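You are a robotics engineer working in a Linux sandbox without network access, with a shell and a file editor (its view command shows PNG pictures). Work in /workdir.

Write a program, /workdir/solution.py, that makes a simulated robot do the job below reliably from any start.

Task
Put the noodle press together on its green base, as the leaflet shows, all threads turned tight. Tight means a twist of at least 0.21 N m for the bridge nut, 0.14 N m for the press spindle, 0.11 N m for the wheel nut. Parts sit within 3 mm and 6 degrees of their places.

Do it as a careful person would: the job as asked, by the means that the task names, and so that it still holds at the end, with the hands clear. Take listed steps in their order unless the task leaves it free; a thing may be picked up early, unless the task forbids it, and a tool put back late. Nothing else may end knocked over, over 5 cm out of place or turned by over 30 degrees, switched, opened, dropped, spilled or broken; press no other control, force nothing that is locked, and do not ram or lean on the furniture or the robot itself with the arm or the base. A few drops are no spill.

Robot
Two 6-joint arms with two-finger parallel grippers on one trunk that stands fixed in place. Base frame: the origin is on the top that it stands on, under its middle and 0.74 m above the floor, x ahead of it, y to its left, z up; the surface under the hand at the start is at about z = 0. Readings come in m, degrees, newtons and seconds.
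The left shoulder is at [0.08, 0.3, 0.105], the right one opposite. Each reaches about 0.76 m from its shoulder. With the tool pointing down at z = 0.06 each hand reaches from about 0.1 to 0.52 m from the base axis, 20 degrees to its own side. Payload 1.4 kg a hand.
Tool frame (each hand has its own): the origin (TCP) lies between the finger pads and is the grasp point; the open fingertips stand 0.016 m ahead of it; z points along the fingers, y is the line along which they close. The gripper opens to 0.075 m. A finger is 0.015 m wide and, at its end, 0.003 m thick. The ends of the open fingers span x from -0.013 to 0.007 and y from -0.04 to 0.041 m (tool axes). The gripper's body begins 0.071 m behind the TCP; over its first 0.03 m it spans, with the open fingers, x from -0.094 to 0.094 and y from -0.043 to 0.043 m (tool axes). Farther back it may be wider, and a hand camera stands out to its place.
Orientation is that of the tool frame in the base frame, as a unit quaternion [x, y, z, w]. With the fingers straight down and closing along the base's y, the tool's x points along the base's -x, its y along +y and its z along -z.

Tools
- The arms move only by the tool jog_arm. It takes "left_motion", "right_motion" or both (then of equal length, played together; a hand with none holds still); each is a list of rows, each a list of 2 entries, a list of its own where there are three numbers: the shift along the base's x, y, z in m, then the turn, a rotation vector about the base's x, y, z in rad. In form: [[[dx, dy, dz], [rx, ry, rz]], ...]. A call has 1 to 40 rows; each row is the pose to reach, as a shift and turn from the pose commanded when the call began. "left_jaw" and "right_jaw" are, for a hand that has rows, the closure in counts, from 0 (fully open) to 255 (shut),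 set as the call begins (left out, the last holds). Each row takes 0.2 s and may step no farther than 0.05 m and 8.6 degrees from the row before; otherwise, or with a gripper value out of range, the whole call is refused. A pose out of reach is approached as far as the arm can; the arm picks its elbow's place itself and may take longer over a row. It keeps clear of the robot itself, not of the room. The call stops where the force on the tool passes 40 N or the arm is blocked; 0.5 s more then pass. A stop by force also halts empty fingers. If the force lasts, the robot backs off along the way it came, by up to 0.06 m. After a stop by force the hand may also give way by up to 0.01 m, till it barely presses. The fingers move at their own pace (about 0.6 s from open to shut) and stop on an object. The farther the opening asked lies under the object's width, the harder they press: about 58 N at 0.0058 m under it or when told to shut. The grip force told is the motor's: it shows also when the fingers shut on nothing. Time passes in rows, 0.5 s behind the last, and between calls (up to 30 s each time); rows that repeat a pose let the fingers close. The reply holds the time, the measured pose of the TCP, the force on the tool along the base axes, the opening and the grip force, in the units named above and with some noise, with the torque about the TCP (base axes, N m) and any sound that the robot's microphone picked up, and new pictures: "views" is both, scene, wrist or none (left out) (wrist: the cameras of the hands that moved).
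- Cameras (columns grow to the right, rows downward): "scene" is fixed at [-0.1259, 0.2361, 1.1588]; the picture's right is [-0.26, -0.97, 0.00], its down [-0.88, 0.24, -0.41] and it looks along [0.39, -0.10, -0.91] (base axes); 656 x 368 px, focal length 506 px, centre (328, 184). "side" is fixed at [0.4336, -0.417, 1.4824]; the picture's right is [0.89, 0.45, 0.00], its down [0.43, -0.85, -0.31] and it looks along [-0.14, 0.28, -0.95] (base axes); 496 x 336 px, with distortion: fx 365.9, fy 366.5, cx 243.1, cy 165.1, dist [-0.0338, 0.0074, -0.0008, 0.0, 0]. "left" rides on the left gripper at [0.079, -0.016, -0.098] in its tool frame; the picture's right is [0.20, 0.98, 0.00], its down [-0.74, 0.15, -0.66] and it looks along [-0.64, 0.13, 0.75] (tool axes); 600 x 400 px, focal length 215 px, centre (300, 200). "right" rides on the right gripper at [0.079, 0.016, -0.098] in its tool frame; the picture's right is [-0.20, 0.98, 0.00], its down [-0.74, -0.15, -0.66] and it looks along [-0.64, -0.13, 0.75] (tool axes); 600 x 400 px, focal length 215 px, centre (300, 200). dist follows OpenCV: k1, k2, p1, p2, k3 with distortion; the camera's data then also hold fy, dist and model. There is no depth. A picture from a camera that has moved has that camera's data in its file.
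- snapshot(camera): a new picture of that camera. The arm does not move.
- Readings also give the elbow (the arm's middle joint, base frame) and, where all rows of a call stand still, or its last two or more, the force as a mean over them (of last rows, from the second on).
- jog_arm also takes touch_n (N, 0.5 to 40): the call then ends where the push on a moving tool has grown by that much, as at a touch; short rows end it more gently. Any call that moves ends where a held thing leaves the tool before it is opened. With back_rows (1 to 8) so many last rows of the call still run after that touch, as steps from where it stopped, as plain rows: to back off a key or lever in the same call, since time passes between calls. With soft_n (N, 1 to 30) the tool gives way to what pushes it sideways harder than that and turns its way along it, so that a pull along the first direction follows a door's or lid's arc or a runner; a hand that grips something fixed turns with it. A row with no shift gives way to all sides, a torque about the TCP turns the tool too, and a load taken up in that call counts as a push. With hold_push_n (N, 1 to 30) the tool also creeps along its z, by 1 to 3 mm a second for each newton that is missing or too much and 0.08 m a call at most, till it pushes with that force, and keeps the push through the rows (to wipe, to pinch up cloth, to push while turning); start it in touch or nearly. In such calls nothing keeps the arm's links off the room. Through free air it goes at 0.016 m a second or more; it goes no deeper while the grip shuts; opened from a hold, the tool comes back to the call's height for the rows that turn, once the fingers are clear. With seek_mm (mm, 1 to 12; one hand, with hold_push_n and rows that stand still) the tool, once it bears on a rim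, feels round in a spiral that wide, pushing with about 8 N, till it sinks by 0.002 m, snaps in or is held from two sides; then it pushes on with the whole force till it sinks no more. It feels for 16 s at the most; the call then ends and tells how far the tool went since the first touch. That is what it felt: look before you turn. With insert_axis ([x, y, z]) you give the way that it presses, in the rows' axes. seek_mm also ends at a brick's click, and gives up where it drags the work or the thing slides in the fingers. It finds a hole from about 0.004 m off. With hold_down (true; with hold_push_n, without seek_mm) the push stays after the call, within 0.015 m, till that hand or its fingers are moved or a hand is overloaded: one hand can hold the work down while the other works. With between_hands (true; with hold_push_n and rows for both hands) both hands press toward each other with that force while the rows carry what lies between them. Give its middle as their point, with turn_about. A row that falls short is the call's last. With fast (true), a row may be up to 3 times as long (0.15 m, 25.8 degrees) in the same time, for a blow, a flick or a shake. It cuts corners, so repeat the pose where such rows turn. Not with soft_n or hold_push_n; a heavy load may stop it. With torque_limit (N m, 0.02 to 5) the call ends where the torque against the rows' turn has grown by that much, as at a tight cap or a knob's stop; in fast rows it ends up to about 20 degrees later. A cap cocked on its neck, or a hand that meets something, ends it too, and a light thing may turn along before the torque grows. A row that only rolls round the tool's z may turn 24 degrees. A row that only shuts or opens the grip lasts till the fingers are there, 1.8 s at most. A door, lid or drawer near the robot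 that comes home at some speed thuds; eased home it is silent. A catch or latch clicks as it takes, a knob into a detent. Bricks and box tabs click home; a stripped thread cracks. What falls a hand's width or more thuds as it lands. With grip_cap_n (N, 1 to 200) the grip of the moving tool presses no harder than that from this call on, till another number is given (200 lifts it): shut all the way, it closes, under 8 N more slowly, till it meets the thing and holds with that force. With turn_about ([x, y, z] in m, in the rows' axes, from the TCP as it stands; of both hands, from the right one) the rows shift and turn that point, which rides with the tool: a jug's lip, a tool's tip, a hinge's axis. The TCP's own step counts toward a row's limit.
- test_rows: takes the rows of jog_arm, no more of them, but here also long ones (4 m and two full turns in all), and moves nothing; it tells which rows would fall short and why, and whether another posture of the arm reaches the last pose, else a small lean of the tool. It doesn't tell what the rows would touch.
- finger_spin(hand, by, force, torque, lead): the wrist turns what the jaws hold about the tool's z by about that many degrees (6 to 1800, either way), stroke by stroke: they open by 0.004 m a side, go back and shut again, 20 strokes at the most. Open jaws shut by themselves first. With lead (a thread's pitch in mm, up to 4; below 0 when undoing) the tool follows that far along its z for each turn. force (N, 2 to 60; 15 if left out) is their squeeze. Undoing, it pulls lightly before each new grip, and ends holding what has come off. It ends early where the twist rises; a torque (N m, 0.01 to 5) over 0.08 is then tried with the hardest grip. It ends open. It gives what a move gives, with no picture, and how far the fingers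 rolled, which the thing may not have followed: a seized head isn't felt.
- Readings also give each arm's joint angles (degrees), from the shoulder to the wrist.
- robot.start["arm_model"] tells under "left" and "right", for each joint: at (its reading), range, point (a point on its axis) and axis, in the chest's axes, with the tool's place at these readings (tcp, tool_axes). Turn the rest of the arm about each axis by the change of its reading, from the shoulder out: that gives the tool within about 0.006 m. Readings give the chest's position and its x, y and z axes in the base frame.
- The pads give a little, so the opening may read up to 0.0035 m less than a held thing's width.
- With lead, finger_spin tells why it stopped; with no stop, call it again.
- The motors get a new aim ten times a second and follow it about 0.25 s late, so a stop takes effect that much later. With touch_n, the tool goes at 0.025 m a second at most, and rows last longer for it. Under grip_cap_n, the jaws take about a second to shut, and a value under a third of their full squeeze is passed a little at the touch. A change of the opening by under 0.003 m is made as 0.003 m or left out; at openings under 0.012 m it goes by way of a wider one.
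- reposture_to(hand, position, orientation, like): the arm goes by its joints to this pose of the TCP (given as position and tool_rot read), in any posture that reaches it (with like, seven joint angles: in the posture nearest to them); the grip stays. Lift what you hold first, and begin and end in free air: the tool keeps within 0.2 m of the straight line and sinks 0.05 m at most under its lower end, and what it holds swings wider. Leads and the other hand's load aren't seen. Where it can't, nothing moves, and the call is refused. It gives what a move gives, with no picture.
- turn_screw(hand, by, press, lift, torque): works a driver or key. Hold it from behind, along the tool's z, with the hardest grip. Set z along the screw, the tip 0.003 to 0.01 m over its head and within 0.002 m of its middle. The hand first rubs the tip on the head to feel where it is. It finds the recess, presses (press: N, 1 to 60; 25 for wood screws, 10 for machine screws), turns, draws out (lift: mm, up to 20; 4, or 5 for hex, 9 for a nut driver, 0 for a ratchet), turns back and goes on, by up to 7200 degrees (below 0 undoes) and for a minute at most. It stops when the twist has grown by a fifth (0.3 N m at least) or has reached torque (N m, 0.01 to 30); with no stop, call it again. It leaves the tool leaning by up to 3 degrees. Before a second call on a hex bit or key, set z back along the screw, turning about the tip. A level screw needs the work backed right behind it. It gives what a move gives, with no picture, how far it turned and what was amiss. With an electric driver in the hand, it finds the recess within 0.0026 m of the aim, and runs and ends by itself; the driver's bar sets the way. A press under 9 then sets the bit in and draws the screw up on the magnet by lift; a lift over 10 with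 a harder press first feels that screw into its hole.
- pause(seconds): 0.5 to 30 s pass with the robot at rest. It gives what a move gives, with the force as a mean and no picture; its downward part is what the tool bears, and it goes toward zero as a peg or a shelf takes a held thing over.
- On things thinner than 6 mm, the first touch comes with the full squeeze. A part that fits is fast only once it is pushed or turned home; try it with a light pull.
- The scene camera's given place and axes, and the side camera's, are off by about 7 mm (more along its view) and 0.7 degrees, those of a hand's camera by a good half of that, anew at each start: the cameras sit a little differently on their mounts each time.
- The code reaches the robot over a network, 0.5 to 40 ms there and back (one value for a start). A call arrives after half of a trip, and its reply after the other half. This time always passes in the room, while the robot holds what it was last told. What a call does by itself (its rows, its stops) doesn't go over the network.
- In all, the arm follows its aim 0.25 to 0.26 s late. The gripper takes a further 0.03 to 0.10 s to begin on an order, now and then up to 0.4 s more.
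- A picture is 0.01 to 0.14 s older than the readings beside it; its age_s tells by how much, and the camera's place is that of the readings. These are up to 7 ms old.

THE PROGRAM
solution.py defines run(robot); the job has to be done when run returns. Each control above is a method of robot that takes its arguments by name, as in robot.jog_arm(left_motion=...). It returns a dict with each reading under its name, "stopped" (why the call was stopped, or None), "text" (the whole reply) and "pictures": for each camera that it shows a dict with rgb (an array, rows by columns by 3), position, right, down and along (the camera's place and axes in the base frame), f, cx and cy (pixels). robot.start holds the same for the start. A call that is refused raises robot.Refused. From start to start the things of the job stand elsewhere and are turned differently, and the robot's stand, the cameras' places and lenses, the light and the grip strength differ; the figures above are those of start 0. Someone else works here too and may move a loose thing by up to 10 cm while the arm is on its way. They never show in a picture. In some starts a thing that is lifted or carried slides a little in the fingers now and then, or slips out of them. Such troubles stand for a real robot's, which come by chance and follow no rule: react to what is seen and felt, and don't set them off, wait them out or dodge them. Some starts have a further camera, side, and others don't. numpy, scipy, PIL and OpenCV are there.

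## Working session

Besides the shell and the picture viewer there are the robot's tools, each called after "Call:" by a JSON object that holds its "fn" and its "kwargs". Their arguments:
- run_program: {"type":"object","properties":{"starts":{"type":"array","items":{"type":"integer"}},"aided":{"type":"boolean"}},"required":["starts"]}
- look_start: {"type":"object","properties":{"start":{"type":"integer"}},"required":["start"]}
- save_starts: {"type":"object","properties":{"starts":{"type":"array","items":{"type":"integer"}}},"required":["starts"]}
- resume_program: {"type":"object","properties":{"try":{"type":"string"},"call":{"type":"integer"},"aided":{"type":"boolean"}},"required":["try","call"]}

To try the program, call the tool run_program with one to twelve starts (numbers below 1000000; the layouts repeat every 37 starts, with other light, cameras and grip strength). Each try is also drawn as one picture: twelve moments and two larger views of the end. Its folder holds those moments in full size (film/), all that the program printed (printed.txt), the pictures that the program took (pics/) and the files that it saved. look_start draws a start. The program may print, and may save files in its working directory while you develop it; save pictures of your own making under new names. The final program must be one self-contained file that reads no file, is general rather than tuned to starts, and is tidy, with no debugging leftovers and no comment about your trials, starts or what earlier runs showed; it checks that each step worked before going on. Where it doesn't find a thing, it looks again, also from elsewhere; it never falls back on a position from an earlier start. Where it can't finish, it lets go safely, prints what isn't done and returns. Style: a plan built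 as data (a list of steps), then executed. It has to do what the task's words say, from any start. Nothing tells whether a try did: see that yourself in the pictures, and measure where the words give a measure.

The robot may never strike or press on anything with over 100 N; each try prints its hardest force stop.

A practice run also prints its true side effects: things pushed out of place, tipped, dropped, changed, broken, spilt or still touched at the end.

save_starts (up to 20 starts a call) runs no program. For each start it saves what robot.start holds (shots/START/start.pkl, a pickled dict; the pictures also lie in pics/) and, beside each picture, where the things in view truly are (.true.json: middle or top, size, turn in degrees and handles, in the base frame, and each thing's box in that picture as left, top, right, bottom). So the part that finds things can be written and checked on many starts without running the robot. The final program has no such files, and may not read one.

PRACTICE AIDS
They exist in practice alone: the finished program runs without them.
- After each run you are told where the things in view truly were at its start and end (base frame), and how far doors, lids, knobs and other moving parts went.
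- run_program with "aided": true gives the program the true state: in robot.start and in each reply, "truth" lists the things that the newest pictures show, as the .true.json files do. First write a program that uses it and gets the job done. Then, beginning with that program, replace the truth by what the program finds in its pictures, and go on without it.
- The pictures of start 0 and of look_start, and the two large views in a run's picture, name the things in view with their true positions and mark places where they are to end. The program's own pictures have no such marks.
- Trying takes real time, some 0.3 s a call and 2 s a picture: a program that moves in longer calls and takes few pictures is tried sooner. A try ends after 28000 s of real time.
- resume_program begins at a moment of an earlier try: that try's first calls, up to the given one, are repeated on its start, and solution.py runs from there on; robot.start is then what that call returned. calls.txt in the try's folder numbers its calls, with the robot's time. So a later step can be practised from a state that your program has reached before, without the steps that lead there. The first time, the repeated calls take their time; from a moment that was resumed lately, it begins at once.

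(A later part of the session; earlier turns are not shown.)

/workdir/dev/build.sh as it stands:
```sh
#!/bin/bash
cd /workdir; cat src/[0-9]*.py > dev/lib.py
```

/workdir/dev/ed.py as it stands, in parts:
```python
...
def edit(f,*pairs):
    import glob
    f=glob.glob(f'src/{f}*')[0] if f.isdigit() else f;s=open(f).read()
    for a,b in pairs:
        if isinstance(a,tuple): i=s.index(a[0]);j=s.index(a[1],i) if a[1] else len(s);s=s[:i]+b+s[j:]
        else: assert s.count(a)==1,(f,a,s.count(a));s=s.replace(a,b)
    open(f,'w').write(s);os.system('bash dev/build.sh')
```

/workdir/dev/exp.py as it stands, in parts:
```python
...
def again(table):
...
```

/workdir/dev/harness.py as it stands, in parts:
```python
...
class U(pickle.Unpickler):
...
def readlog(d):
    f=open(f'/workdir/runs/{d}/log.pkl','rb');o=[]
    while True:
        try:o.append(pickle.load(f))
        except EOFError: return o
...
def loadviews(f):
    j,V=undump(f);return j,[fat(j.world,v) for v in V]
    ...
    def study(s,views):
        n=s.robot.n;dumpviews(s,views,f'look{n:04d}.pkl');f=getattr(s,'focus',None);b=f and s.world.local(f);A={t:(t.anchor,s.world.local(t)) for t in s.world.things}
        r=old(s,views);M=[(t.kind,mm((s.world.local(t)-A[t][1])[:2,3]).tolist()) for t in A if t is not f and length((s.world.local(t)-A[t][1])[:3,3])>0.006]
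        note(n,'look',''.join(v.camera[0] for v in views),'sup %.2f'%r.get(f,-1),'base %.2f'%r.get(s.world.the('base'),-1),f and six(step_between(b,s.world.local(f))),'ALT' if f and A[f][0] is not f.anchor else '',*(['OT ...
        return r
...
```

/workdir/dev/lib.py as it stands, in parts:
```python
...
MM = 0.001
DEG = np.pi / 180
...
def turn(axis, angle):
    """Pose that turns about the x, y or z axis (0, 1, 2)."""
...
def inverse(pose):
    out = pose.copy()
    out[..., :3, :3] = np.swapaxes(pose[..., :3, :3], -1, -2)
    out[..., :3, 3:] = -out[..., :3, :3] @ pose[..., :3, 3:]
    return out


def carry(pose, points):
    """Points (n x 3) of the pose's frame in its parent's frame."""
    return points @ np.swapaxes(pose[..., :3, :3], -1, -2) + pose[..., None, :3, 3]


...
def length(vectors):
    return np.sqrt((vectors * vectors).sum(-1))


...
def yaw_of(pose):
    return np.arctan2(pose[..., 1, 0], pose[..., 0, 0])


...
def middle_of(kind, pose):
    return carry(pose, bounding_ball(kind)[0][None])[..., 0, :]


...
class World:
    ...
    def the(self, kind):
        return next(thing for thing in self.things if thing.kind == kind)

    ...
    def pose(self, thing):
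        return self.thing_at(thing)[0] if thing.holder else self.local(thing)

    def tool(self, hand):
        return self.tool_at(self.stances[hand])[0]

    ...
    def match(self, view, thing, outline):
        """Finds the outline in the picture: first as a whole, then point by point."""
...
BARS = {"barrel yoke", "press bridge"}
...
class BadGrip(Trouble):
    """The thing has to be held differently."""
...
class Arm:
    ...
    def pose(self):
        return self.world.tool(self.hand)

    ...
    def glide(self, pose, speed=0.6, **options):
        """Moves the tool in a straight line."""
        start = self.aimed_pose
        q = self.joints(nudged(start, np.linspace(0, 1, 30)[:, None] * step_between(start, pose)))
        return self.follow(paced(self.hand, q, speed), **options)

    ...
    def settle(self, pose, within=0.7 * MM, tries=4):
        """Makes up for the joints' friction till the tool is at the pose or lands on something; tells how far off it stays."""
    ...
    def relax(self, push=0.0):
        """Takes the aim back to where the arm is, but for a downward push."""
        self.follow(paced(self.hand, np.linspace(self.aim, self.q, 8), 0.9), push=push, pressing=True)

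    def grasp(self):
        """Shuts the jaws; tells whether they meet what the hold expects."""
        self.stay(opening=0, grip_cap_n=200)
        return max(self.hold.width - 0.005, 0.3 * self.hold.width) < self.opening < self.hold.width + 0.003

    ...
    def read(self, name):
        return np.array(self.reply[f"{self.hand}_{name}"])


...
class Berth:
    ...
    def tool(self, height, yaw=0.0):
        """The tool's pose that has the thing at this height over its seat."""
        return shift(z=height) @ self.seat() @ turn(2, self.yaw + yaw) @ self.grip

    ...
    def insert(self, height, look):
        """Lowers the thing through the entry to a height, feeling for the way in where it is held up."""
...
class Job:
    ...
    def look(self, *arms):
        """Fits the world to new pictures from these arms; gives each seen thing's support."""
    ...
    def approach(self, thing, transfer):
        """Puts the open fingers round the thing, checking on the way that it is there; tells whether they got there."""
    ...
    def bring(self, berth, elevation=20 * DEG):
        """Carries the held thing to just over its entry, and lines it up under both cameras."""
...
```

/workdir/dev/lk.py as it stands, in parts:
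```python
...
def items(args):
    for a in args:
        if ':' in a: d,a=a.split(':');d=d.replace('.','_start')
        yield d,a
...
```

View /workdir/v/a.png

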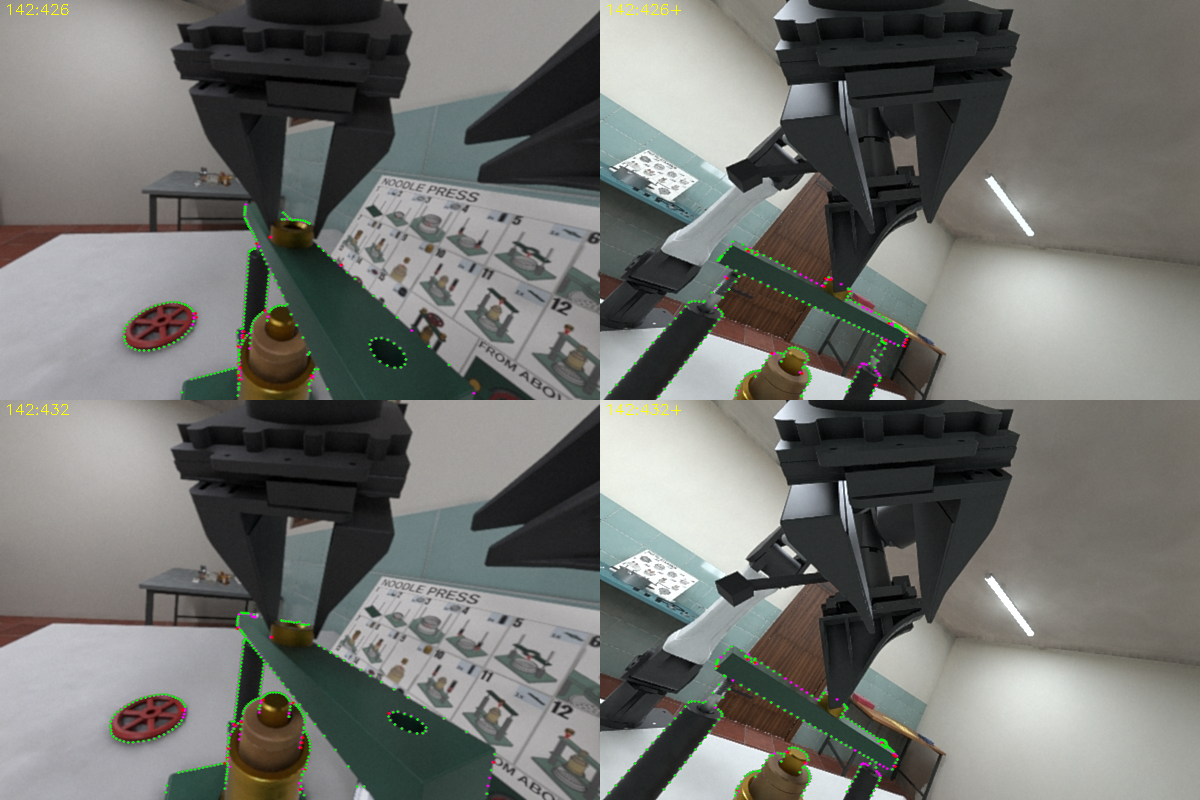

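```bash
cd /workdir/dev; cat > st.py <<'E'
import glob,re,collections,numpy as np
S=collections.defaultdict(list)
for f in sorted(glob.glob('/workdir/runs/04[4-9]_*/notes.txt')+glob.glob('/workdir/runs/05*/notes.txt')):
    L=open(f).read().split('\n');kind=None;sup=[]
    for i,l in enumerate(L):
        if l.startswith('STEP'): kind=' '.join(l.split()[2:]);sup=[]
        m=re.match(r'\d+ look lr sup (\S+)',l)
        if m: sup.append(float(m[1]))
        if 'picked' in l or 'TROUBLE' in l: sup=[]
        if re.match(r'\d+ (inserted|FEEL)',l) and len(sup)>=2 and kind:
            S[kind].append((max(sup[:2]),f.split('/')[-2],l.split()[0]));sup=[]
        m=re.match(r'(\d+) FEEL \[ *(\S+) +(\S+) *\] (\[.*?\]) (\S+)',l)
        if m:
            nxt=next((x for x in L[i+1:] if re.search('inserted|FEEL|TROUBLE|WITHDR',x)),'')
            print(f.split('/')[-2],kind,m[1],m[2],m[3],m[4],m[5],'->',nxt[:60])
for k,v in S.items(): print(k,len(v),sorted(v)[:5])
E
python st.py
```

```text
053_start142 press bridge 432 11.8 28.7 [ 2.5 -3.  20.3] 3 -> 434 FEEL [ 5.8 28.2] [ 4.6 -4.7 17. ] 5 [1.1, 1.2, -2.6] -0.
053_start142 press bridge 434 5.8 28.2 [ 4.6 -4.7 17. ] 5 -> 440 FEEL [ 1.1 12.2] [ 7.5 -5.9  6.6] 6 [2.3, -3.8, 3.6] 0.5
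053_start142 press bridge 440 1.1 12.2 [ 7.5 -5.9  6.6] 6 -> 443 inserted [ 7.3 -6.1  2.7] 7 [3.5, -4.8, 3.6] 0.39 26.0 5
drip pan 25 [(0.46, '049_start123', '59'), (0.64, '053_start140', '65'), (0.68, '049_start121', '66'), (0.72, '047_start113', '60'), (0.72, '047_start121', '62')]
noodle sieve 25 [(0.51, '053_start145', '94'), (0.55, '053_start140', '107'), (0.56, '047_start123', '98'), (0.59, '049_start123', '99'), (0.63, '047_start125', '96')]
short pillar 46 [(0.86, '049_start128', '175'), (0.86, '053_start145', '164'), (0.87, '047_start128', '160'), (0.87, '049_start128', '142'), (0.88, '047_start127', '133')]
barrel yoke 23 [(0.68, '053_start142', '208'), (0.78, '049_start113', '203'), (0.79, '049_start121', '269'), (0.79, '053_start144', '368'), (0.81, '047_start113', '202')]
noodle die 23 [(0.78, '049_start113', '233'), (0.81, '047_start113', '227'), (0.84, '047_start126', '278'), (0.84, '049_start127', '295'), (0.85, '053_start141', '338')]
dough barrel 23 [(0.76, '047_start125', '263'), (0.78, '047_start123', '326'), (0.81, '047_start127', '293'), (0.81, '049_start115', '235'), (0.81, '049_start127', '331')]
wooden plunger 23 [(0.78, '047_start127', '327'), (0.79, '053_start140', '664'), (0.8, '047_start124', '314'), (0.81, '047_start115', '299'), (0.81, '047_start125', '298')]
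thrust pad 23 [(0.78, '053_start143', '491'), (0.82, '049_start113', '374'), (0.83, '053_start144', '597'), (0.85, '047_start121', '355'), (0.85, '047_start126', '377')]
tall pillar 34 [(0.78, '053_start141', '879'), (0.82, '053_start146', '634'), (0.87, '053_start142', '380'), (0.87, '053_start145', '418'), (0.88, '053_start144', '633')]
press bridge 19 [(0.03, '053_start142', '462'), (0.6, '053_start142', '440'), (0.63, '047_start123', '515'), (0.69, '053_start142', '432'), (0.73, '047_start126', '479')]
bridge nut 34 [(0.61, '047_start126', '627'), (0.67, '047_start113', '588'), (0.68, '047_start125', '543'), (0.69, '047_start123', '646'), (0.69, '053_start143', '612')]
press spindle 16 [(0.68, '047_start113', '690'), (0.68, '047_start126', '818'), (0.73, '053_start146', '1108'), (0.74, '047_start124', '672'), (0.74, '047_start125', '677')]
hand wheel 17 [(0.87, '047_start122', '828'), (0.89, '053_start140', '1227'), (0.9, '047_start123', '827'), (0.9, '048_start126', '995'), (0.91, '047_start127', '810')]
wheel nut 18 [(0.48, '047_start124', '900'), (0.6, '053_start140', '1254'), (0.69, '047_start113', '812'), (0.69, '047_start121', '854'), (0.7, '047_start124', '886')]
```

```bash
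cd /workdir; grep -n "def try_poses" -A26 src/30_vision.py; grep -n "^BARS\|^TUMBLING\|^LYING" src/*.py; cat dev/ed.py; cat dev/exp.py
```

```text
473:    def try_poses(self, views, thing, poses, spread, to_beat):
474-        """Puts the thing at the pose (in its parent's frame) that fits the views best, if one beats that support.
475-
476-        Of poses that fit about equally well it takes the first.  Gives that one's support, or else 0.
477-        """
478-        before, best = self.belief, (0.0, self.belief, thing.anchor)
479-        for pose in poses:
480-            self.belief = before.copy()
481-            self.put(thing, pose, spread)
482-            support = self.supports(self.fit(views, [thing])).get(thing, 0)
483-            if support > to_beat:
484-                best, to_beat = (support, self.belief, pose), support + 0.03
485-        support, self.belief, thing.anchor = best
486-        return support
487-
488-    def fit_mount(self, views):
489-        """Finds how a hand's camera sits on its gripper from the gripper's outline."""
490-        hand, prior = views[0].camera, self.prior()
491-        points, tangents = gripper_contour(hand, views[0].stances[hand].opening)
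492-
493-        def outline():
494-            seen = inverse(self.mount(hand))
495-            pixels = views[0].project(carry(seen, points))
496-            return pixels, unit(views[0].project(carry(seen, points + 1e-4 * tangents)) - pixels)[:, ::-1] * [-1, 1]
497-
498-        trials = np.mgrid[-10:10.1:1, -10:10.1:1, -16:16.1:1.6].reshape(3, -1).T * MM
499-        pixels = views[0].project(carry(inverse(self.mounts[hand]), points) - trials[:, None])
src/40_find.py:9:LYING = {"press spindle"}
src/40_find.py:10:BARS = {"barrel yoke", "press bridge"}
src/40_find.py:12:TUMBLING = {"short pillar", "tall pillar", "noodle die", "dough barrel", "wooden plunger", "thrust pad", "bridge nut", "wheel nut"}
import os;os.chdir('/workdir')
def edit(f,*pairs):
    import glob
    f=glob.glob(f'src/{f}*')[0] if f.isdigit() else f;s=open(f).read()
    for a,b in pairs:
        if isinstance(a,tuple): i=s.index(a[0]);j=s.index(a[1],i) if a[1] else len(s);s=s[:i]+b+s[j:]
        else: assert s.count(a)==1,(f,a,s.count(a));s=s.replace(a,b)
    open(f,'w').write(s);os.system('bash dev/build.sh')
from harness import *
@guarded
def whole(robot):
    trace();lib.run(Rec(robot));note('END')
def first(n):
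  @guarded
  def run(robot):
    trace();del lib.PLAN[n:];lib.run(Rec(robot));note('END')
  return run
def drop(job,thing,rnd,to):
    arm=job.arms[thing.holder];w=job.world
    q1=mirrored(arm.hand,PARK);way=arm.space().way(arm.aim,arm.joints(Berth(arm,thing,to.copy,.03,False).tool(0.2)))
    q=np.vstack([paced(arm.hand,np.linspace(a,b,40),0.8) for a,b in zip(way,way[1:])]);k=min(rnd.integers(0,6),len(q)-3)
    if k>0: arm.follow(q[:k])
    arm.held=None;at=w.pose(thing)[:3,3];arm.follow(q[k:k+3],opening=min(arm.opening+0.006,.075));w.lose(thing);note(job.robot.n,'DROPPED from',at.round(2))
def drops(table):
  @guarded
  def run(robot):
    trace();job=Job(Rec(robot));job.survey();s=int(os.getcwd().split('start')[-1]);w=job.world;rnd=np.random.default_rng(s)
    for i in table(s):
        step=PLAN[i]._replace(on='base');note('STEP',i,step.kind)
        C=[t for t in w.things if t.kind==step.kind];thing=C[rnd.integers(len(C))];job.wanted=thing;job.ruled_out=[];job.failed_grips=[];job.spent_spots=[];dropped=False
        for k in range(5):
            try:
                if not thing.holder: job.take(step,thing)
                if not dropped: dropped=True;drop(job,thing,rnd,job.seat_pose(step));job.find(thing);abs(w.pose(thing)[2,2])<.5 and rnd.random()<.5 and job.tow(thing,Chooser(w,thing).roll(w.pose(thing),job.allowed));job.take(step,thing)
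                note('TAKEN');job.set_down(job.arms[thing.holder]);note('RESULT',tr(job,step.kind));break
            except job.mishaps as t: note('TROUBLE',t)
        job.leave()
    note('END')
  return run
def again(table):
  @guarded
  def run(robot):
    s=int(os.getcwd().split('start')[-1]);d,n,a,b=table[s];job=resume(robot,f'{d}_start{s}',n)
    try:
        for step in PLAN[a:b]: job.do(step)
    except job.mishaps as t: note('Stopped',t)
    job.leave();note('END')
  return run
def clumsy(p):
  @guarded
  def run(robot):
    trace();rnd=np.random.default_rng(int(os.getcwd().split('start')[-1]));old=Arm.follow;oa=Arm.attach
    def attach(s,*a): oa(s,*a);s.doomed=rnd.random()<p
    def follow(s,q,pressing=False,push=0.0,opening=None,**o):
        if s.held and getattr(s,'doomed',0) and len(q)>12 and not pressing:
            s.doomed=False;k=min(int(14*rnd.random()**1.4),len(q)-4);thing=s.held
            if k: old(s,q[:k])
            s.held=None;at=s.world.pose(thing)[:3,3];old(s,q[k:k+3],opening=min(s.opening+0.006,.075));s.world.lose(thing);note(s.robot.n,'DROPPED from',at.round(2));raise Trouble('test drop')
        return old(s,q,pressing,push,opening,**o)
    Arm.attach=attach;Arm.follow=follow;lib.run(Rec(robot));note('END')
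  return run
def jam(more):
  @guarded
  def run(robot):
    job=resume(robot,'043_start120',101);w=job.world;step=PLAN[2];w.note(robot.start)
    for a in job.arms.values(): a.aim=a.q;a.reply=robot.start
    t=min([t for t in w.things if t.kind==step.kind],key=lambda t:length(w.pose(t)[:2,3]-[.484,.016]));arm=job.arms['right'];arm.hold=HOLDS[t.kind][2]
    w.put(t,arm.pose@inverse(arm.hold.pose),spread_of(2,2));arm.attach(t,np.eye(4));job.wanted=job.focus=t
    b=Berth(arm,t,partial(job.seat_pose,step),(step.entry-step.seat)*MM,False,slide=0.04);b.yaw+=b.swung;say(b,'begin');note(b.rest,six(step_between(arm.pose,b.tool(0))),(arm.q/DEG).round())
    wrap_method(Berth,'shove',lambda b,r,u:(say(b,'shove %.0f'%(u*1e3)),note('   ',six(step_between(arm.pose,b.tool(0))),(arm.q/DEG).round(),(arm.aim/DEG).round(),arm.read('torque'))))
    more(job,b);job.look(*job.arms.values());note('END')
  return run
def shoved(n):
  @guarded
  def run(robot):
    trace();del lib.PLAN[n:];rnd=np.random.default_rng(int(os.getcwd().split('start')[-1]));old=Job.fit
    def fit(s,step,thing,attempt):
        w=s.world;b=w.the('base');true=w.pose(b)
        if attempt==0 and rnd.random()<.6:
            size=rnd.uniform(8,20)*MM;a=rnd.uniform(0,6.3)
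            M=true@shift(-.082)@turn(2,rnd.choice([-1,1])*size/.164)@shift(.082)@inverse(true) if rnd.random()<.6 else shift(size*np.cos(a),size*np.sin(a))
            for t in w.things:
                if t is b or t.fitted: t.anchor=M@t.anchor
            note('SHOVED',mm(size))
        old(s,step,thing,attempt)
    Job.fit=fit;lib.run(Rec(robot));note('END')
  return run
def perch(table):
  @guarded
  def run(robot):
    trace();job=Job(Rec(robot));job.survey();s=int(os.getcwd().split('start')[-1]);w=job.world;rnd=np.random.default_rng(s)
    for i,on in table(s):
        step=PLAN[i]._replace(on='base');thing=w.the(step.kind);under=w.the(on);job.wanted=thing;job.ruled_out=[];job.failed_grips=[];job.spent_spots=[];dropped=False
        if thing.lost or under.lost: continue
        note('STEP',i,step.kind,'ON',on)
        for k in range(5):
            try:
                if not thing.holder: job.take(step,thing)
                if not dropped:
                    arm=job.arms[thing.holder];job.park(job.arms[OTHER[arm.hand]]);r=0.75*bounding_ball(step.kind)[1]
                    for _ in range(60):
                        at=middle_of(on,w.pose(under))*[1,1,0]+np.r_[rnd.uniform(-r,r,2),height_of(on)+.035]
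                        tools=shift(*at)@attitudes(step.kind)[int(step.kind in LYING)]@symmetries(None)@inverse(w.local(thing));c=comfort(arm.space(),tools,.03)
                        if c.max()>0: break
                    else: note('NO WAY');job.set_down(arm);break
                    dropped=True;arm.travel(arm.joints(tools[c.argmax()]));arm.held=None;w.lose(thing);arm.stay(opening=arm.hold.opening);arm.glide(shift(z=.04)@arm.pose);note(job.robot.n,'DROPPED from',at.round(3))
                    job.find(thing);job.take(step,thing)
                note('TAKEN');job.set_down(job.arms[thing.holder]);note('RESULT',tr(job,step.kind));break
            except job.mishaps as t:
                note('TROUBLE',t,tr(job,step.kind))
                if 'nowhere' in str(t): break
        job.leave()
    note('END')
  return run
```

```bash
cd /workdir/dev; export OMP_NUM_THREADS=1; cat > e1.py <<'E'
from ed import edit
edit('70',
('''        arm = self.arms[transfer.hand]
        grasped = self.approach(thing, transfer) and arm.grasp()
''','''        arm, planned = self.arms[transfer.hand], self.world.pose(thing) @ transfer.spin @ transfer.hold.pose
        grasped = self.approach(thing, transfer) and arm.grasp()
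'''),
('self.failed_grips.append(taken_at)','self.failed_grips.append(planned)'),
('''        if support < 0.4:
            poses.append(inverse(arm.hold.pose))
''','''        if support < 0.4:
            poses.append(inverse(arm.hold.pose))
        if support < 0.4 and thing.kind in BARS:
            poses += [pose @ turn(2, angle * DEG) for pose in poses[-1:] + poses[:1] for angle in (8, -8, 16, -16, 24, -24, 32, -32)]
'''),
('''"""Tries whether the views show a held thing slid or tipped in the fingers."""''','''"""Tries whether the views show a held thing slid, tipped or swivelled in the fingers."""'''),
('''"""Carries the held thing to just over its entry, and lines it up under both cameras."""''','''"""Carries the held thing to just over its entry, and lines it up under both cameras; tells whether they show it."""'''),
('''            self.look(*self.arms.values())
            arm.glide(berth.tool(berth.entry + height))
        arm.settle(berth.tool(berth.entry + 0.003), 0.9 * MM)
''','''            if self.look(*self.arms.values()).get(berth.thing, 1) < 0.2:
                return False
            arm.glide(berth.tool(berth.entry + height))
        arm.settle(berth.tool(berth.entry + 0.003), 0.9 * MM)
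        return True
'''),
('''        self.bring(berth, (20, 40, 10)[attempt % 3] * DEG)
''','''        if not self.bring(berth, (20, 40, 10)[attempt % 3] * DEG):
            raise BadGrip("it isn't in the fingers as it was taken")
'''))
edit('65',
('''    @property
    def heights(self):
        """How high over the seat the thing's holes are, or its middle."""
        return carry(inverse(self.seat()) @ self.arm.pose @ inverse(self.grip), self.holes) @ self.seat()[2, :3]
''','''    @property
    def holes_now(self):
        """Where the thing's holes are in the seat's frame, or its middle."""
        return carry(inverse(self.seat()) @ self.arm.pose @ inverse(self.grip), self.holes)

    @property
    def heights(self):
        return self.holes_now @ self.seat()[2, :3]

    @property
    def is_astray(self):
        """Whether one of two holes is too far from its rod to feel for it."""
        return len(self.holes) > 1 and length((np.abs(self.holes_now) - np.abs(self.holes))[:, :2]).max() > 0.005
'''),
('''                if not tries_left:
                    raise''','''                if self.is_astray or not tries_left:
                    raise'''),
('''        """Lifts the thing off again; tells whether it came free."""
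''','''        """Lifts the thing off again; tells whether it came free."""
        self.arm.relax()
'''))
E
python e1.py; cat > t142.py <<'E'
from harness import *
import time
for n in (454,456,459):
    j,V=loadviews(f'/workdir/runs/053_start142/look{n:04d}.pkl');w=j.world
    t0=time.time();r=j.study(V)
    t=w.the('press bridge');p=w.pose(t);print(n,r.get(t),middle_of(t.kind,p).round(4),np.degrees(yaw_of(p)).round(1),np.degrees(np.arccos(p[2,2])).round(1),time.time()-t0)
for n,name,k,r in readlog('053_start142'):
    if n in (454,456,459): print(n,[(t['centre'],t['tilt'],t['yaw']) for t in r.get('truth') or [] if t['name']=='press bridge'])
E
python t142.py; ls ../runs/053_start145/state* | tail -3; ls ../runs/053_start142/state* | head -40 | tail -14
```

```text
454 0.6925857554339322 [0.4369 0.1349 0.2382] 71.4 12.1 2.32869815826416
456 0.3401388144595081 [0.4294 0.132  0.2355] 70.7 9.6 2.3312606811523438
459 0.43850939770578296 [0.4333 0.136  0.2173] 69.5 9.9 2.200779914855957
454 [([0.437, 0.134, 0.238], 12, 71.0)]
456 [([0.437, 0.134, 0.234], 13, 72.0)]
459 [([0.438, 0.135, 0.216], 13, 72.0)]
../runs/053_start145/state0997.pkl
../runs/053_start145/state1031.pkl
../runs/053_start145/state1072.pkl
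../runs/053_start142/state0419.pkl
../runs/053_start142/state0478.pkl
../runs/053_start142/state0525.pkl
../runs/053_start142/state0572.pkl
../runs/053_start142/state0619.pkl
../runs/053_start142/state0627.pkl
../runs/053_start142/state0668.pkl
../runs/053_start142/state0708.pkl
../runs/053_start142/state0748.pkl
../runs/053_start142/state0788.pkl
../runs/053_start142/state0828.pkl
../runs/053_start142/state0868.pkl
../runs/053_start142/state0908.pkl
../runs/053_start142/state0948.pkl
```

```bash
cd /workdir; cat > solution.py <<'E'
import sys; sys.path.insert(0,'/workdir/dev')
from exp import *
run = again({145:('053',1072,16,17),142:('053',419,11,12)})
E
python dev/lint.py
```

```text
lines 2743 longest 140 over130 15
```

Call:
{"fn": "resume_program", "kwargs": {"try": "053_start145", "call": 1072, "aided": true}}

```text
start 145: the program ran to its end; ended at 2784 s after 164 calls; force stops 0; side effects: none; picture: runs/054_start145/film.png
truly, at the start (base frame, m): drip pan middle [0.197, 0.046, 0.009], turned -97.0 degrees; noodle sieve middle [0.267, 0.283, 0.013], turned 85.0 degrees; barrel yoke middle [0.399, 0.211, 0.008], turned 89.0 degrees; noodle die middle [0.291, -0.227, 0.007], turned -154.0 degrees; dough barrel middle [0.534, -0.519, 0.03], turned 56.0 degrees; wooden plunger middle [0.179, -0.295, 0.04], turned 178.0 degrees; thrust pad middle [0.387, -0.565, 0.009], turned -101.0 degrees; press bridge middle [0.557, 0.299, 0.012], turned 168.0 degrees; short pillar middle [0.226, -0.509, 0.028], turned 148.0 degrees; tall pillar middle [0.514, -0.2, 0.05], turned -107.0 degrees; short pillar middle [0.443, -0.237, 0.028], turned 7.0 degrees; tall pillar middle [0.329, -0.354, 0.05], turned -124.0 degrees; hand wheel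 middle [0.542, 0.463, 0.006], turned 31.0 degrees; bridge nut middle [0.394, -0.387, 0.01], turned 23.0 degrees; bridge nut middle [0.238, -0.1, 0.01], turned -78.0 degrees; press spindle middle [0.498, -0.32, 0.013], turned 166.0 degrees
truly, at the end (base frame, m): drip pan middle [0.359, -0.05, 0.027], turned -129.0 degrees; noodle sieve middle [0.36, -0.05, 0.034], turned -25.0 degrees; barrel yoke middle [0.361, -0.049, 0.081], turned 90.0 degrees; noodle die middle [0.36, -0.05, 0.09], turned -145.0 degrees; dough barrel middle [0.36, -0.051, 0.116], turned 86.0 degrees; wooden plunger middle [0.36, -0.05, 0.126], turned -115.0 degrees; thrust pad middle [0.36, -0.049, 0.167], turned -27.0 degrees; press bridge middle [0.36, -0.049, 0.195], turned 89.0 degrees; short pillar middle [0.361, -0.132, 0.045], turned -116.0 degrees; tall pillar middle [0.361, 0.032, 0.133], turned -66.0 degrees; short pillar middle [0.36, 0.032, 0.045], turned 27.0 degrees; tall pillar middle [0.36, -0.132, 0.133], turned -80.0 degrees; hand wheel middle [0.36, -0.049, 0.231], turned -56.0 degrees; bridge nut middle [0.36, -0.132, 0.207], turned 86.0 degrees; bridge nut middle [0.36, 0.032, 0.207], turned 2.0 degrees; press spindle middle [0.36, -0.049, 0.212], turned -113.0 degrees
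```

Call:
{"fn": "resume_program", "kwargs": {"try": "053_start142", "call": 419, "aided": true}}

```text
start 142: the program ran to its end; ended at 870 s after 72 calls; force stops 0; side effects: none; picture: runs/055_start142/film.png
truly, at the start (base frame, m): drip pan middle [0.335, 0.283, 0.009], turned -108.0 degrees; noodle sieve middle [0.452, 0.541, 0.013], turned 130.0 degrees; barrel yoke middle [0.663, 0.309, 0.008], turned -136.0 degrees; noodle die middle [0.125, 0.102, 0.007], turned -114.0 degrees; dough barrel middle [0.23, 0.001, 0.03], turned 73.0 degrees; wooden plunger middle [0.101, -0.098, 0.04], turned -106.0 degrees; thrust pad middle [0.433, -0.251, 0.009], turned -1.0 degrees; press bridge middle [0.732, 0.255, 0.012], turned 34.0 degrees; short pillar middle [0.553, 0.082, 0.028], turned 49.0 degrees; tall pillar middle [0.325, -0.027, 0.05], turned -107.0 degrees; short pillar middle [0.388, -0.188, 0.028], turned 4.0 degrees; tall pillar middle [0.294, -0.096, 0.05], turned -127.0 degrees; hand wheel middle [0.51, 0.37, 0.006], turned -121.0 degrees; bridge nut middle [0.29, 0.055, 0.01], turned -156.0 degrees; bridge nut middle [0.15, -0.293, 0.01], turned -72.0 degrees; press spindle middle [0.21, -0.199, 0.013], turned -36.0 degrees
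truly, at the end (base frame, m): drip pan middle [0.432, 0.135, 0.027], turned -75.0 degrees; noodle sieve middle [0.432, 0.135, 0.034], turned 126.0 degrees; barrel yoke middle [0.432, 0.135, 0.081], turned -135.0 degrees; noodle die middle [0.431, 0.135, 0.09], turned -89.0 degrees; dough barrel middle [0.432, 0.134, 0.116], turned 86.0 degrees; wooden plunger middle [0.432, 0.134, 0.126], turned -10.0 degrees; thrust pad middle [0.432, 0.135, 0.167], turned 35.0 degrees; press bridge middle [0.431, 0.134, 0.195], turned 45.0 degrees; short pillar middle [0.49, 0.193, 0.046], turned -7.0 degrees; tall pillar middle [0.49, 0.192, 0.133], turned -72.0 degrees; short pillar middle [0.374, 0.077, 0.046], turned 29.0 degrees; tall pillar middle [0.374, 0.076, 0.133], turned -103.0 degrees; hand wheel middle [0.51, 0.37, 0.006], turned -121.0 degrees; bridge nut middle [0.29, 0.055, 0.01], turned -156.0 degrees; bridge nut middle [0.15, -0.293, 0.01], turned -72.0 degrees; press spindle middle [0.21, -0.199, 0.013], turned -36.0 degrees
```

```bash
cd /workdir; cut -c1-200 runs/054_start145/notes.txt | grep -v "!! right hand out" | head -90; echo; cut -c1-200 runs/055_start142/notes.txt
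```

```text
STEP 16 wheel nut
1076 choose right -20 [ 0.18 -0.48]
1079 look r sup 1.00 base 0.72 [-1.   0.2 -0.  -0.  -0.   0.1] 
1081 look r sup 1.00 base 0.72 [ 0.1 -0.1  0.1 -0.   0.  -0. ] 
1090 look r sup 1.00 base 0.82 [ 0.   0.1 -0.   0.  -0.1  0.1] 
TROUBLE wheel nut: the fingers didn't get it
1101 TOW right [ 0.132 -0.371] [ 0.248 -0.34 ]
1104 look r sup 1.00 base 0.80 [-0.8 -0.  -0.  -0.   0.   0.2] 
1106 look r sup 0.95 base 0.70 [ 0.  -0.   0.2  0.1  0.   0.3] 
1113 FIND
1113 STATE find t=2394
1115 look r sup -1.00 base -1.00 [0. 0. 0. 0. 0. 0.] 
1117 look r sup 0.78 base -1.00 [-1.1 -0.9  0.   0.  -0.   0. ] 
1119 look r sup 1.00 base 0.88 [ 0.1 -0.5  0.   0.   0.  -0.2] 
vote 31.9
vote 28.2
1119 FOUND [ 0.163 -0.354  0.008] [-0. -0.  1.] []
1120 choose right 0 [ 0.26 -0.4 ]
1123 look r sup 1.00 base 0.89 [0.2 0.3 0.  0.  0.  0. ] 
1125 look r sup 0.98 base -1.00 [-0.  -0.1  0.   0.   0.   0. ] 
1129 look r sup 1.00 base 0.89 [ 0.2  0.  -0.4 -0.1  0.  -0. ] 
1129 STATE picked 22.5 t=2424
1132 look lr sup 0.78 base -1.00 [ 0.3  0.  -0.5 -0.  -0.2 -0. ] 
1134 look lr sup 0.79 base -1.00 [ 0.2  0.1 -0.8  0.2 -2.6 -0. ] ALT
1143 look lr sup 1.00 base -1.00 [ 1.6 -0.3  0.   0.  -0.  -0. ] 
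1146 choose right 42 
1149 look r sup 1.00 base -1.00 [ 0.1  0.4  0.  -0.  -0.  -0. ] 
1151 look r sup 1.00 base -1.00 [-0.2  0.1  0.  -0.  -0.  -0. ] 
1156 look r sup 0.99 base -1.00 [-0.   0.2 -0.4 -0.4 -0.6  0.3] 
1156 STATE picked 22.5 t=2468
1159 look lr sup 0.40 base 0.95 [-0.   0.   0.1 -0.1  1.2 -0.1] 
1161 look lr sup 0.62 base 0.95 [ 0.5 -0.1  0.1  0.1  1.2 -0. ] 
1167 inserted [-0.  -0.8  5.8] 0 [3.7, 0.0, 6.3] 0.07 22.8 51.0
1168 look lr sup 0.80 base 0.95 [ 1.1  0.3 -0.4 -1.5  7.3  1.4] ALT
1170 pulled [-1.   0.5  5.9] -91 [-1.5, -0.6, -2.7] -0.04 22.8 51.3
1174 look lr sup 0.83 base 0.94 [ 0.7 -0.1  0.5 -0.2 -0.4 -0.1] 
1175 STATE screw t=2502
1180 look lr sup 0.66 base 0.87 [ 0.2 -0.1  0.   0.2 -0.1  0.1] 
stroke right 46 100
1193 twist 0.05 29.2
1225 !! stopped in row 12 (right hand): the torque grew by the amount asked; the commanded pose is now the measured one
1227 twist 0.29 29.8
1229 twist 0.30 29.0
1229 TIGHT 0 [1.1 2.6 0.6] -18 [1.5, 1.1, 1.4] 0.3 22.8 29.0
1233 look lr sup 0.86 base 0.84 [-0.2  0.5  0.5 -0.   0.   0.1] 
PLACED wheel nut [0.5 3.2 0.5] []
1234 STATE done 16 t=2776
END

STEP 11 press bridge
423 look lr sup 0.71 base 0.93 [-0.1  0.2  0.1 -0.2 -0.2 -0.2] 
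425 look lr sup 0.60 base 0.88 [ 0.1  0.2 -0.1 -0.5  0.2 -0.1] 
432 look lr sup 0.56 base 0.84 [ 0.3  0.1 -0.2 -0.7  1.3 -0.7] 
435 look lr sup 0.55 base 0.94 [ 1.4 -0.3 -1.2 -0.3  5.1 -0.9] ALT
435 FEEL [ 0.9 12.4] [-0.6 -0.1  6.6] 0 [1.6, -1.5, 4.4] -0.35 25.3 57.7
436 FELT [-5.   6.5] [-0.7 -0.2  0.7] 0 [-1.4, 0.8, -2.0] -0.16 25.2 58.2
436 FEEL [-5.   6.5] [-0.7 -0.2  0.7] 0 [-1.4, 0.8, -2.0] -0.16 25.2 58.2
437 FELT [-5.2  6.4] [-1.  -0.5  0.6] 0 [-1.2, 2.0, -1.5] -0.24 25.2 58.2
441 WITHDRAWN True [ 2.   0.6 42.8] 0 [-1.4, 2.4, -5.1] -0.02 25.2 57.4
TROUBLE press bridge: it doesn't go in
446 look lr sup 0.76 base 0.57 [-1.   0.2  1.4 -0.8 -4.9  0.1] ALT
448 look lr sup 0.83 base 0.62 [ 0.  0. -0. -0.  0.  0.] 
456 look lr sup 0.81 base 0.58 [-0.4 -0.5  0.   0.   0.  -0.2] 
457 choose left 40 
461 look l sup 0.72 base 0.65 [ 0.2 -0.6  0.   0.   0.   0. ] 
463 look l sup 0.68 base 0.52 [-0.6  0.8  0.1  0.  -0.   0. ] 
468 look l sup 0.78 base 0.58 [-0.4  0.4  0.3 -0.8 -1.4 -0.1] 
468 STATE picked 25.6 t=827
472 look lr sup 0.71 base 0.92 [ 0.1  0.   0.1  0.2 -0.1 -0.3] 
474 look lr sup 0.55 base 0.86 [ 0.1  0.1  0.4 -0.2  0.3  0.1] 
480 look lr sup 0.56 base 0.89 [-0.1  0.1 -0.  -0.3 -0.   0.1] 
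482 inserted [-0.2 -0.4  0.8] 0 [0.1, -0.7, -1.2] -0.02 25.5 58.1
483 look lr sup 0.52 base 0.89 [-0.  -0.1  0.1 -0.  -0.  -0.1] 
483 centred [ 0.2 -0.4  0.2] [ 0.2 -0.4  0.2] [ 0.1 -0.7 -1.2]
487 look lr sup 0.61 base 0.92 [-0.5  0.1  0.1  0.3  0.2 -0.2] 
PLACED press bridge [-0.4 -0.4  0. ] [([0.431, 0.134, 0.195], 0, [0.183, 0.207], 45.0)]
488 STATE done 11 t=861
END
```

```bash
cd /workdir; grep -n "stopped in\|!!" runs/053_start140/notes.txt | cut -c1-220 | head; sed -n '/STEP 1 /,/STEP 2 /p' runs/053_start140/notes.txt | cut -c1-190 | head -50; echo; sed -n '/STEP 3 /,$p' runs/053_start139/notes.txt | cut -c1-170 | grep -v "look\|STATE" | head -50; grep -n -B6 -A6 "arm was stopped" runs/053_start141/notes.txt | cut -c1-220
```

```text
28:94 !! left hand out of reach, approached as far as the arm can: row 8 (row 8: joint 4 at its end (1 is at the shoulder); short by 0.004 m and 3.0 degrees)
30:96 !! left hand out of reach, approached as far as the arm can: row 3 (row 3: joint 4 at its end (1 is at the shoulder); short by 0.005 m and 2.0 degrees)
31:97 !! left hand out of reach, approached as far as the arm can: row 3 (row 3: joint 4 at its end (1 is at the shoulder); short by 0.004 m and 1.0 degrees)
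32:98 !! left hand out of reach, approached as far as the arm can: row 3 (row 3: joint 4 at its end (1 is at the shoulder); short by 0.005 m and 1.0 degrees)
33:99 !! left hand out of reach, approached as far as the arm can: row 3 (row 3: joint 4 at its end (1 is at the shoulder); short by 0.004 m and 1.0 degrees)
34:100 !! left hand out of reach, approached as far as the arm can: row 3 (row 3: joint 4 at its end (1 is at the shoulder); short by 0.004 m and 1.0 degrees)
35:101 !! the left forearm leant on something, up to 6 N
36:102 !! the left forearm leant on something, up to 9 N
37:103 !! the left forearm leant on something, up to 12 N
38:104 !! the left forearm leant on something, up to 14 N
STEP 1 noodle sieve
80 choose left 15 
83 look l sup 0.85 base 0.71 [-0.1 -0.1 -0.   0.   0.   0.1] 
85 look l sup 0.91 base 0.52 [ 0.3 -0.4  0.   0.  -0.   0.1] 
89 look l sup 0.99 base 0.62 [-2.1  0.8 -0.6 -2.1 -0.2  0.2] 
89 STATE picked 1.8 t=175
93 look lr sup 0.53 base 0.63 [  0.7   0.7   8.   -4.9 -12.4   3.8] ALT
94 !! left hand out of reach, approached as far as the arm can: row 8 (row 8: joint 4 at its end (1 is at the shoulder); short by 0.004 m and 3.0 degrees)
95 look lr sup 0.55 base 0.62 [ 3.4 -1.  -6.6 -1.7  1.3 -0. ] ALT
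96 !! left hand out of reach, approached as far as the arm can: row 3 (row 3: joint 4 at its end (1 is at the shoulder); short by 0.005 m and 2.0 degrees)
97 !! left hand out of reach, approached as far as the arm can: row 3 (row 3: joint 4 at its end (1 is at the shoulder); short by 0.004 m and 1.0 degrees)
98 !! left hand out of reach, approached as far as the arm can: row 3 (row 3: joint 4 at its end (1 is at the shoulder); short by 0.005 m and 1.0 degrees)
99 !! left hand out of reach, approached as far as the arm can: row 3 (row 3: joint 4 at its end (1 is at the shoulder); short by 0.004 m and 1.0 degrees)
100 !! left hand out of reach, approached as far as the arm can: row 3 (row 3: joint 4 at its end (1 is at the shoulder); short by 0.004 m and 1.0 degrees)
101 !! the left forearm leant on something, up to 6 N
102 !! the left forearm leant on something, up to 9 N
103 !! the left forearm leant on something, up to 12 N
104 !! the left forearm leant on something, up to 14 N
105 look lr sup 0.54 base 0.64 [ 1.7 -4.3 -3.9  5.1  0.4 -0.6] ALT
BASE SOUGHT 0.1 [ 0.361 -0.051]
107 FEEL [16.2] [-0.5  4.2 16.2] 2 [-1.7, 2.4, 4.4] 0.12 1.8 59.5
108 !! the left forearm leant on something, up to 11 N
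109 !! the left forearm leant on something, up to 4 N
111 !! the left forearm leant on something, up to 7 N
112 !! the left tool went since the first touch: [-0.006, 0.0055, -0.0188] | the left forearm leant on something, up to 20 N | stopped in row 1 (left hand): it sank and bears again, or is he
112 FELT [7.7] [-2.9  6.1  7.7] 4 [0.1, 0.5, 0.1] 0.03 1.8 59.9
115 look lr sup 0.52 base 0.50 [ 0.5 -0.1  0.6 -0.1 -1.  -0.4] 
BASE SOUGHT 0.4 [ 0.361 -0.051]
117 FEEL [6.3] [-2.5  6.5  6.3] 4 [-2.3, 3.3, 5.8] 0.06 1.8 59.9
119 !! the left forearm leant on something, up to 7 N
120 !! the left forearm leant on something, up to 8 N
121 !! the left forearm leant on something, up to 9 N
122 !! the left tool went since the first touch: [-0.0052, 0.0047, -0.0159] | the left forearm leant on something, up to 19 N | stopped in row 1 (left hand): it sank and bears again, or is h
122 FELT [10.8] [-3.6  7.9 10.8] 4 [0.6, -0.3, 0.3] -0.04 1.8 59.6
123 !! the left forearm leant on something, up to 4 N
124 !! the left forearm leant on something, up to 8 N
125 !! the left forearm leant on something, up to 13 N
126 !! the left forearm leant on something, up to 17 N
127 look lr sup 0.50 base 0.51 [ 1.  -0.3  0.2  0.3  0.3 -0.6] 
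BASE SOUGHT 0.2 [ 0.361 -0.051]
130 !! the left forearm leant on something, up to 17 N
131 !! the left forearm leant on something, up to 12 N
132 !! the left forearm leant on something, up to 8 N
133 WITHDRAWN True [-1.3  3.7 20.2] 5 [-2.0, 3.8, -0.7] 0.09 1.8 60.4
TROUBLE noodle sieve: it doesn't go in
TROUBLE noodle sieve: it can't be set down as it is held
137 look lr sup 0.58 base 0.69 [ 1.6  2.2  0.7 -4.9  6.  -4.2] ALT
139 look lr sup 0.47 base 0.73 [-0.2  0.1 -0.  -0.5 -0.1  0.1] 
149 look lr sup 0.36 base 0.71 [ 3.9  0.1 -0.   0.  -0.  -0. ] 
150 choose right 0 

88-246 choose left 30 [0.46 0.08]
89-250 look l sup 0.91 base 0.50 [-1.3 -1.5 -0.   0.1 -0.3  0. ] 
90-252 look l sup 0.94 base -1.00 [ 0.1 -0.1 -0.1 -0.  -0.   0. ] 
91-259 look l sup 0.92 base 0.52 [-1.1  0.2  0.1 -0.3 -0.  -0.3] 
92-259 STATE picked 67.3 t=460
93-262 !! right hand out of reach, approached as far as the arm can: row 5 (row 5: the arm would meet the other arm; short by 0.004 m and 1.0 degrees)
94:TROUBLE barrel yoke: the arm was stopped on its way
95-TROUBLE barrel yoke: it can't be set down as it is held
96-267 look lr sup 0.81 base 0.80 [ 0.1  0.  -0.   0.1  0.1 -0.2] 
97-269 look lr sup 0.84 base 0.80 [ 0.  0.  0. -0. -0.  0.] 
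98-276 look lr sup 0.84 base 0.73 [-0.3 -0.2  0.   0.  -0.  -0.2] 
99-277 choose right 30 
100-281 look r sup 0.88 base 0.38 [-0.2  0.   0.  -0.  -0.   0. ] 
```

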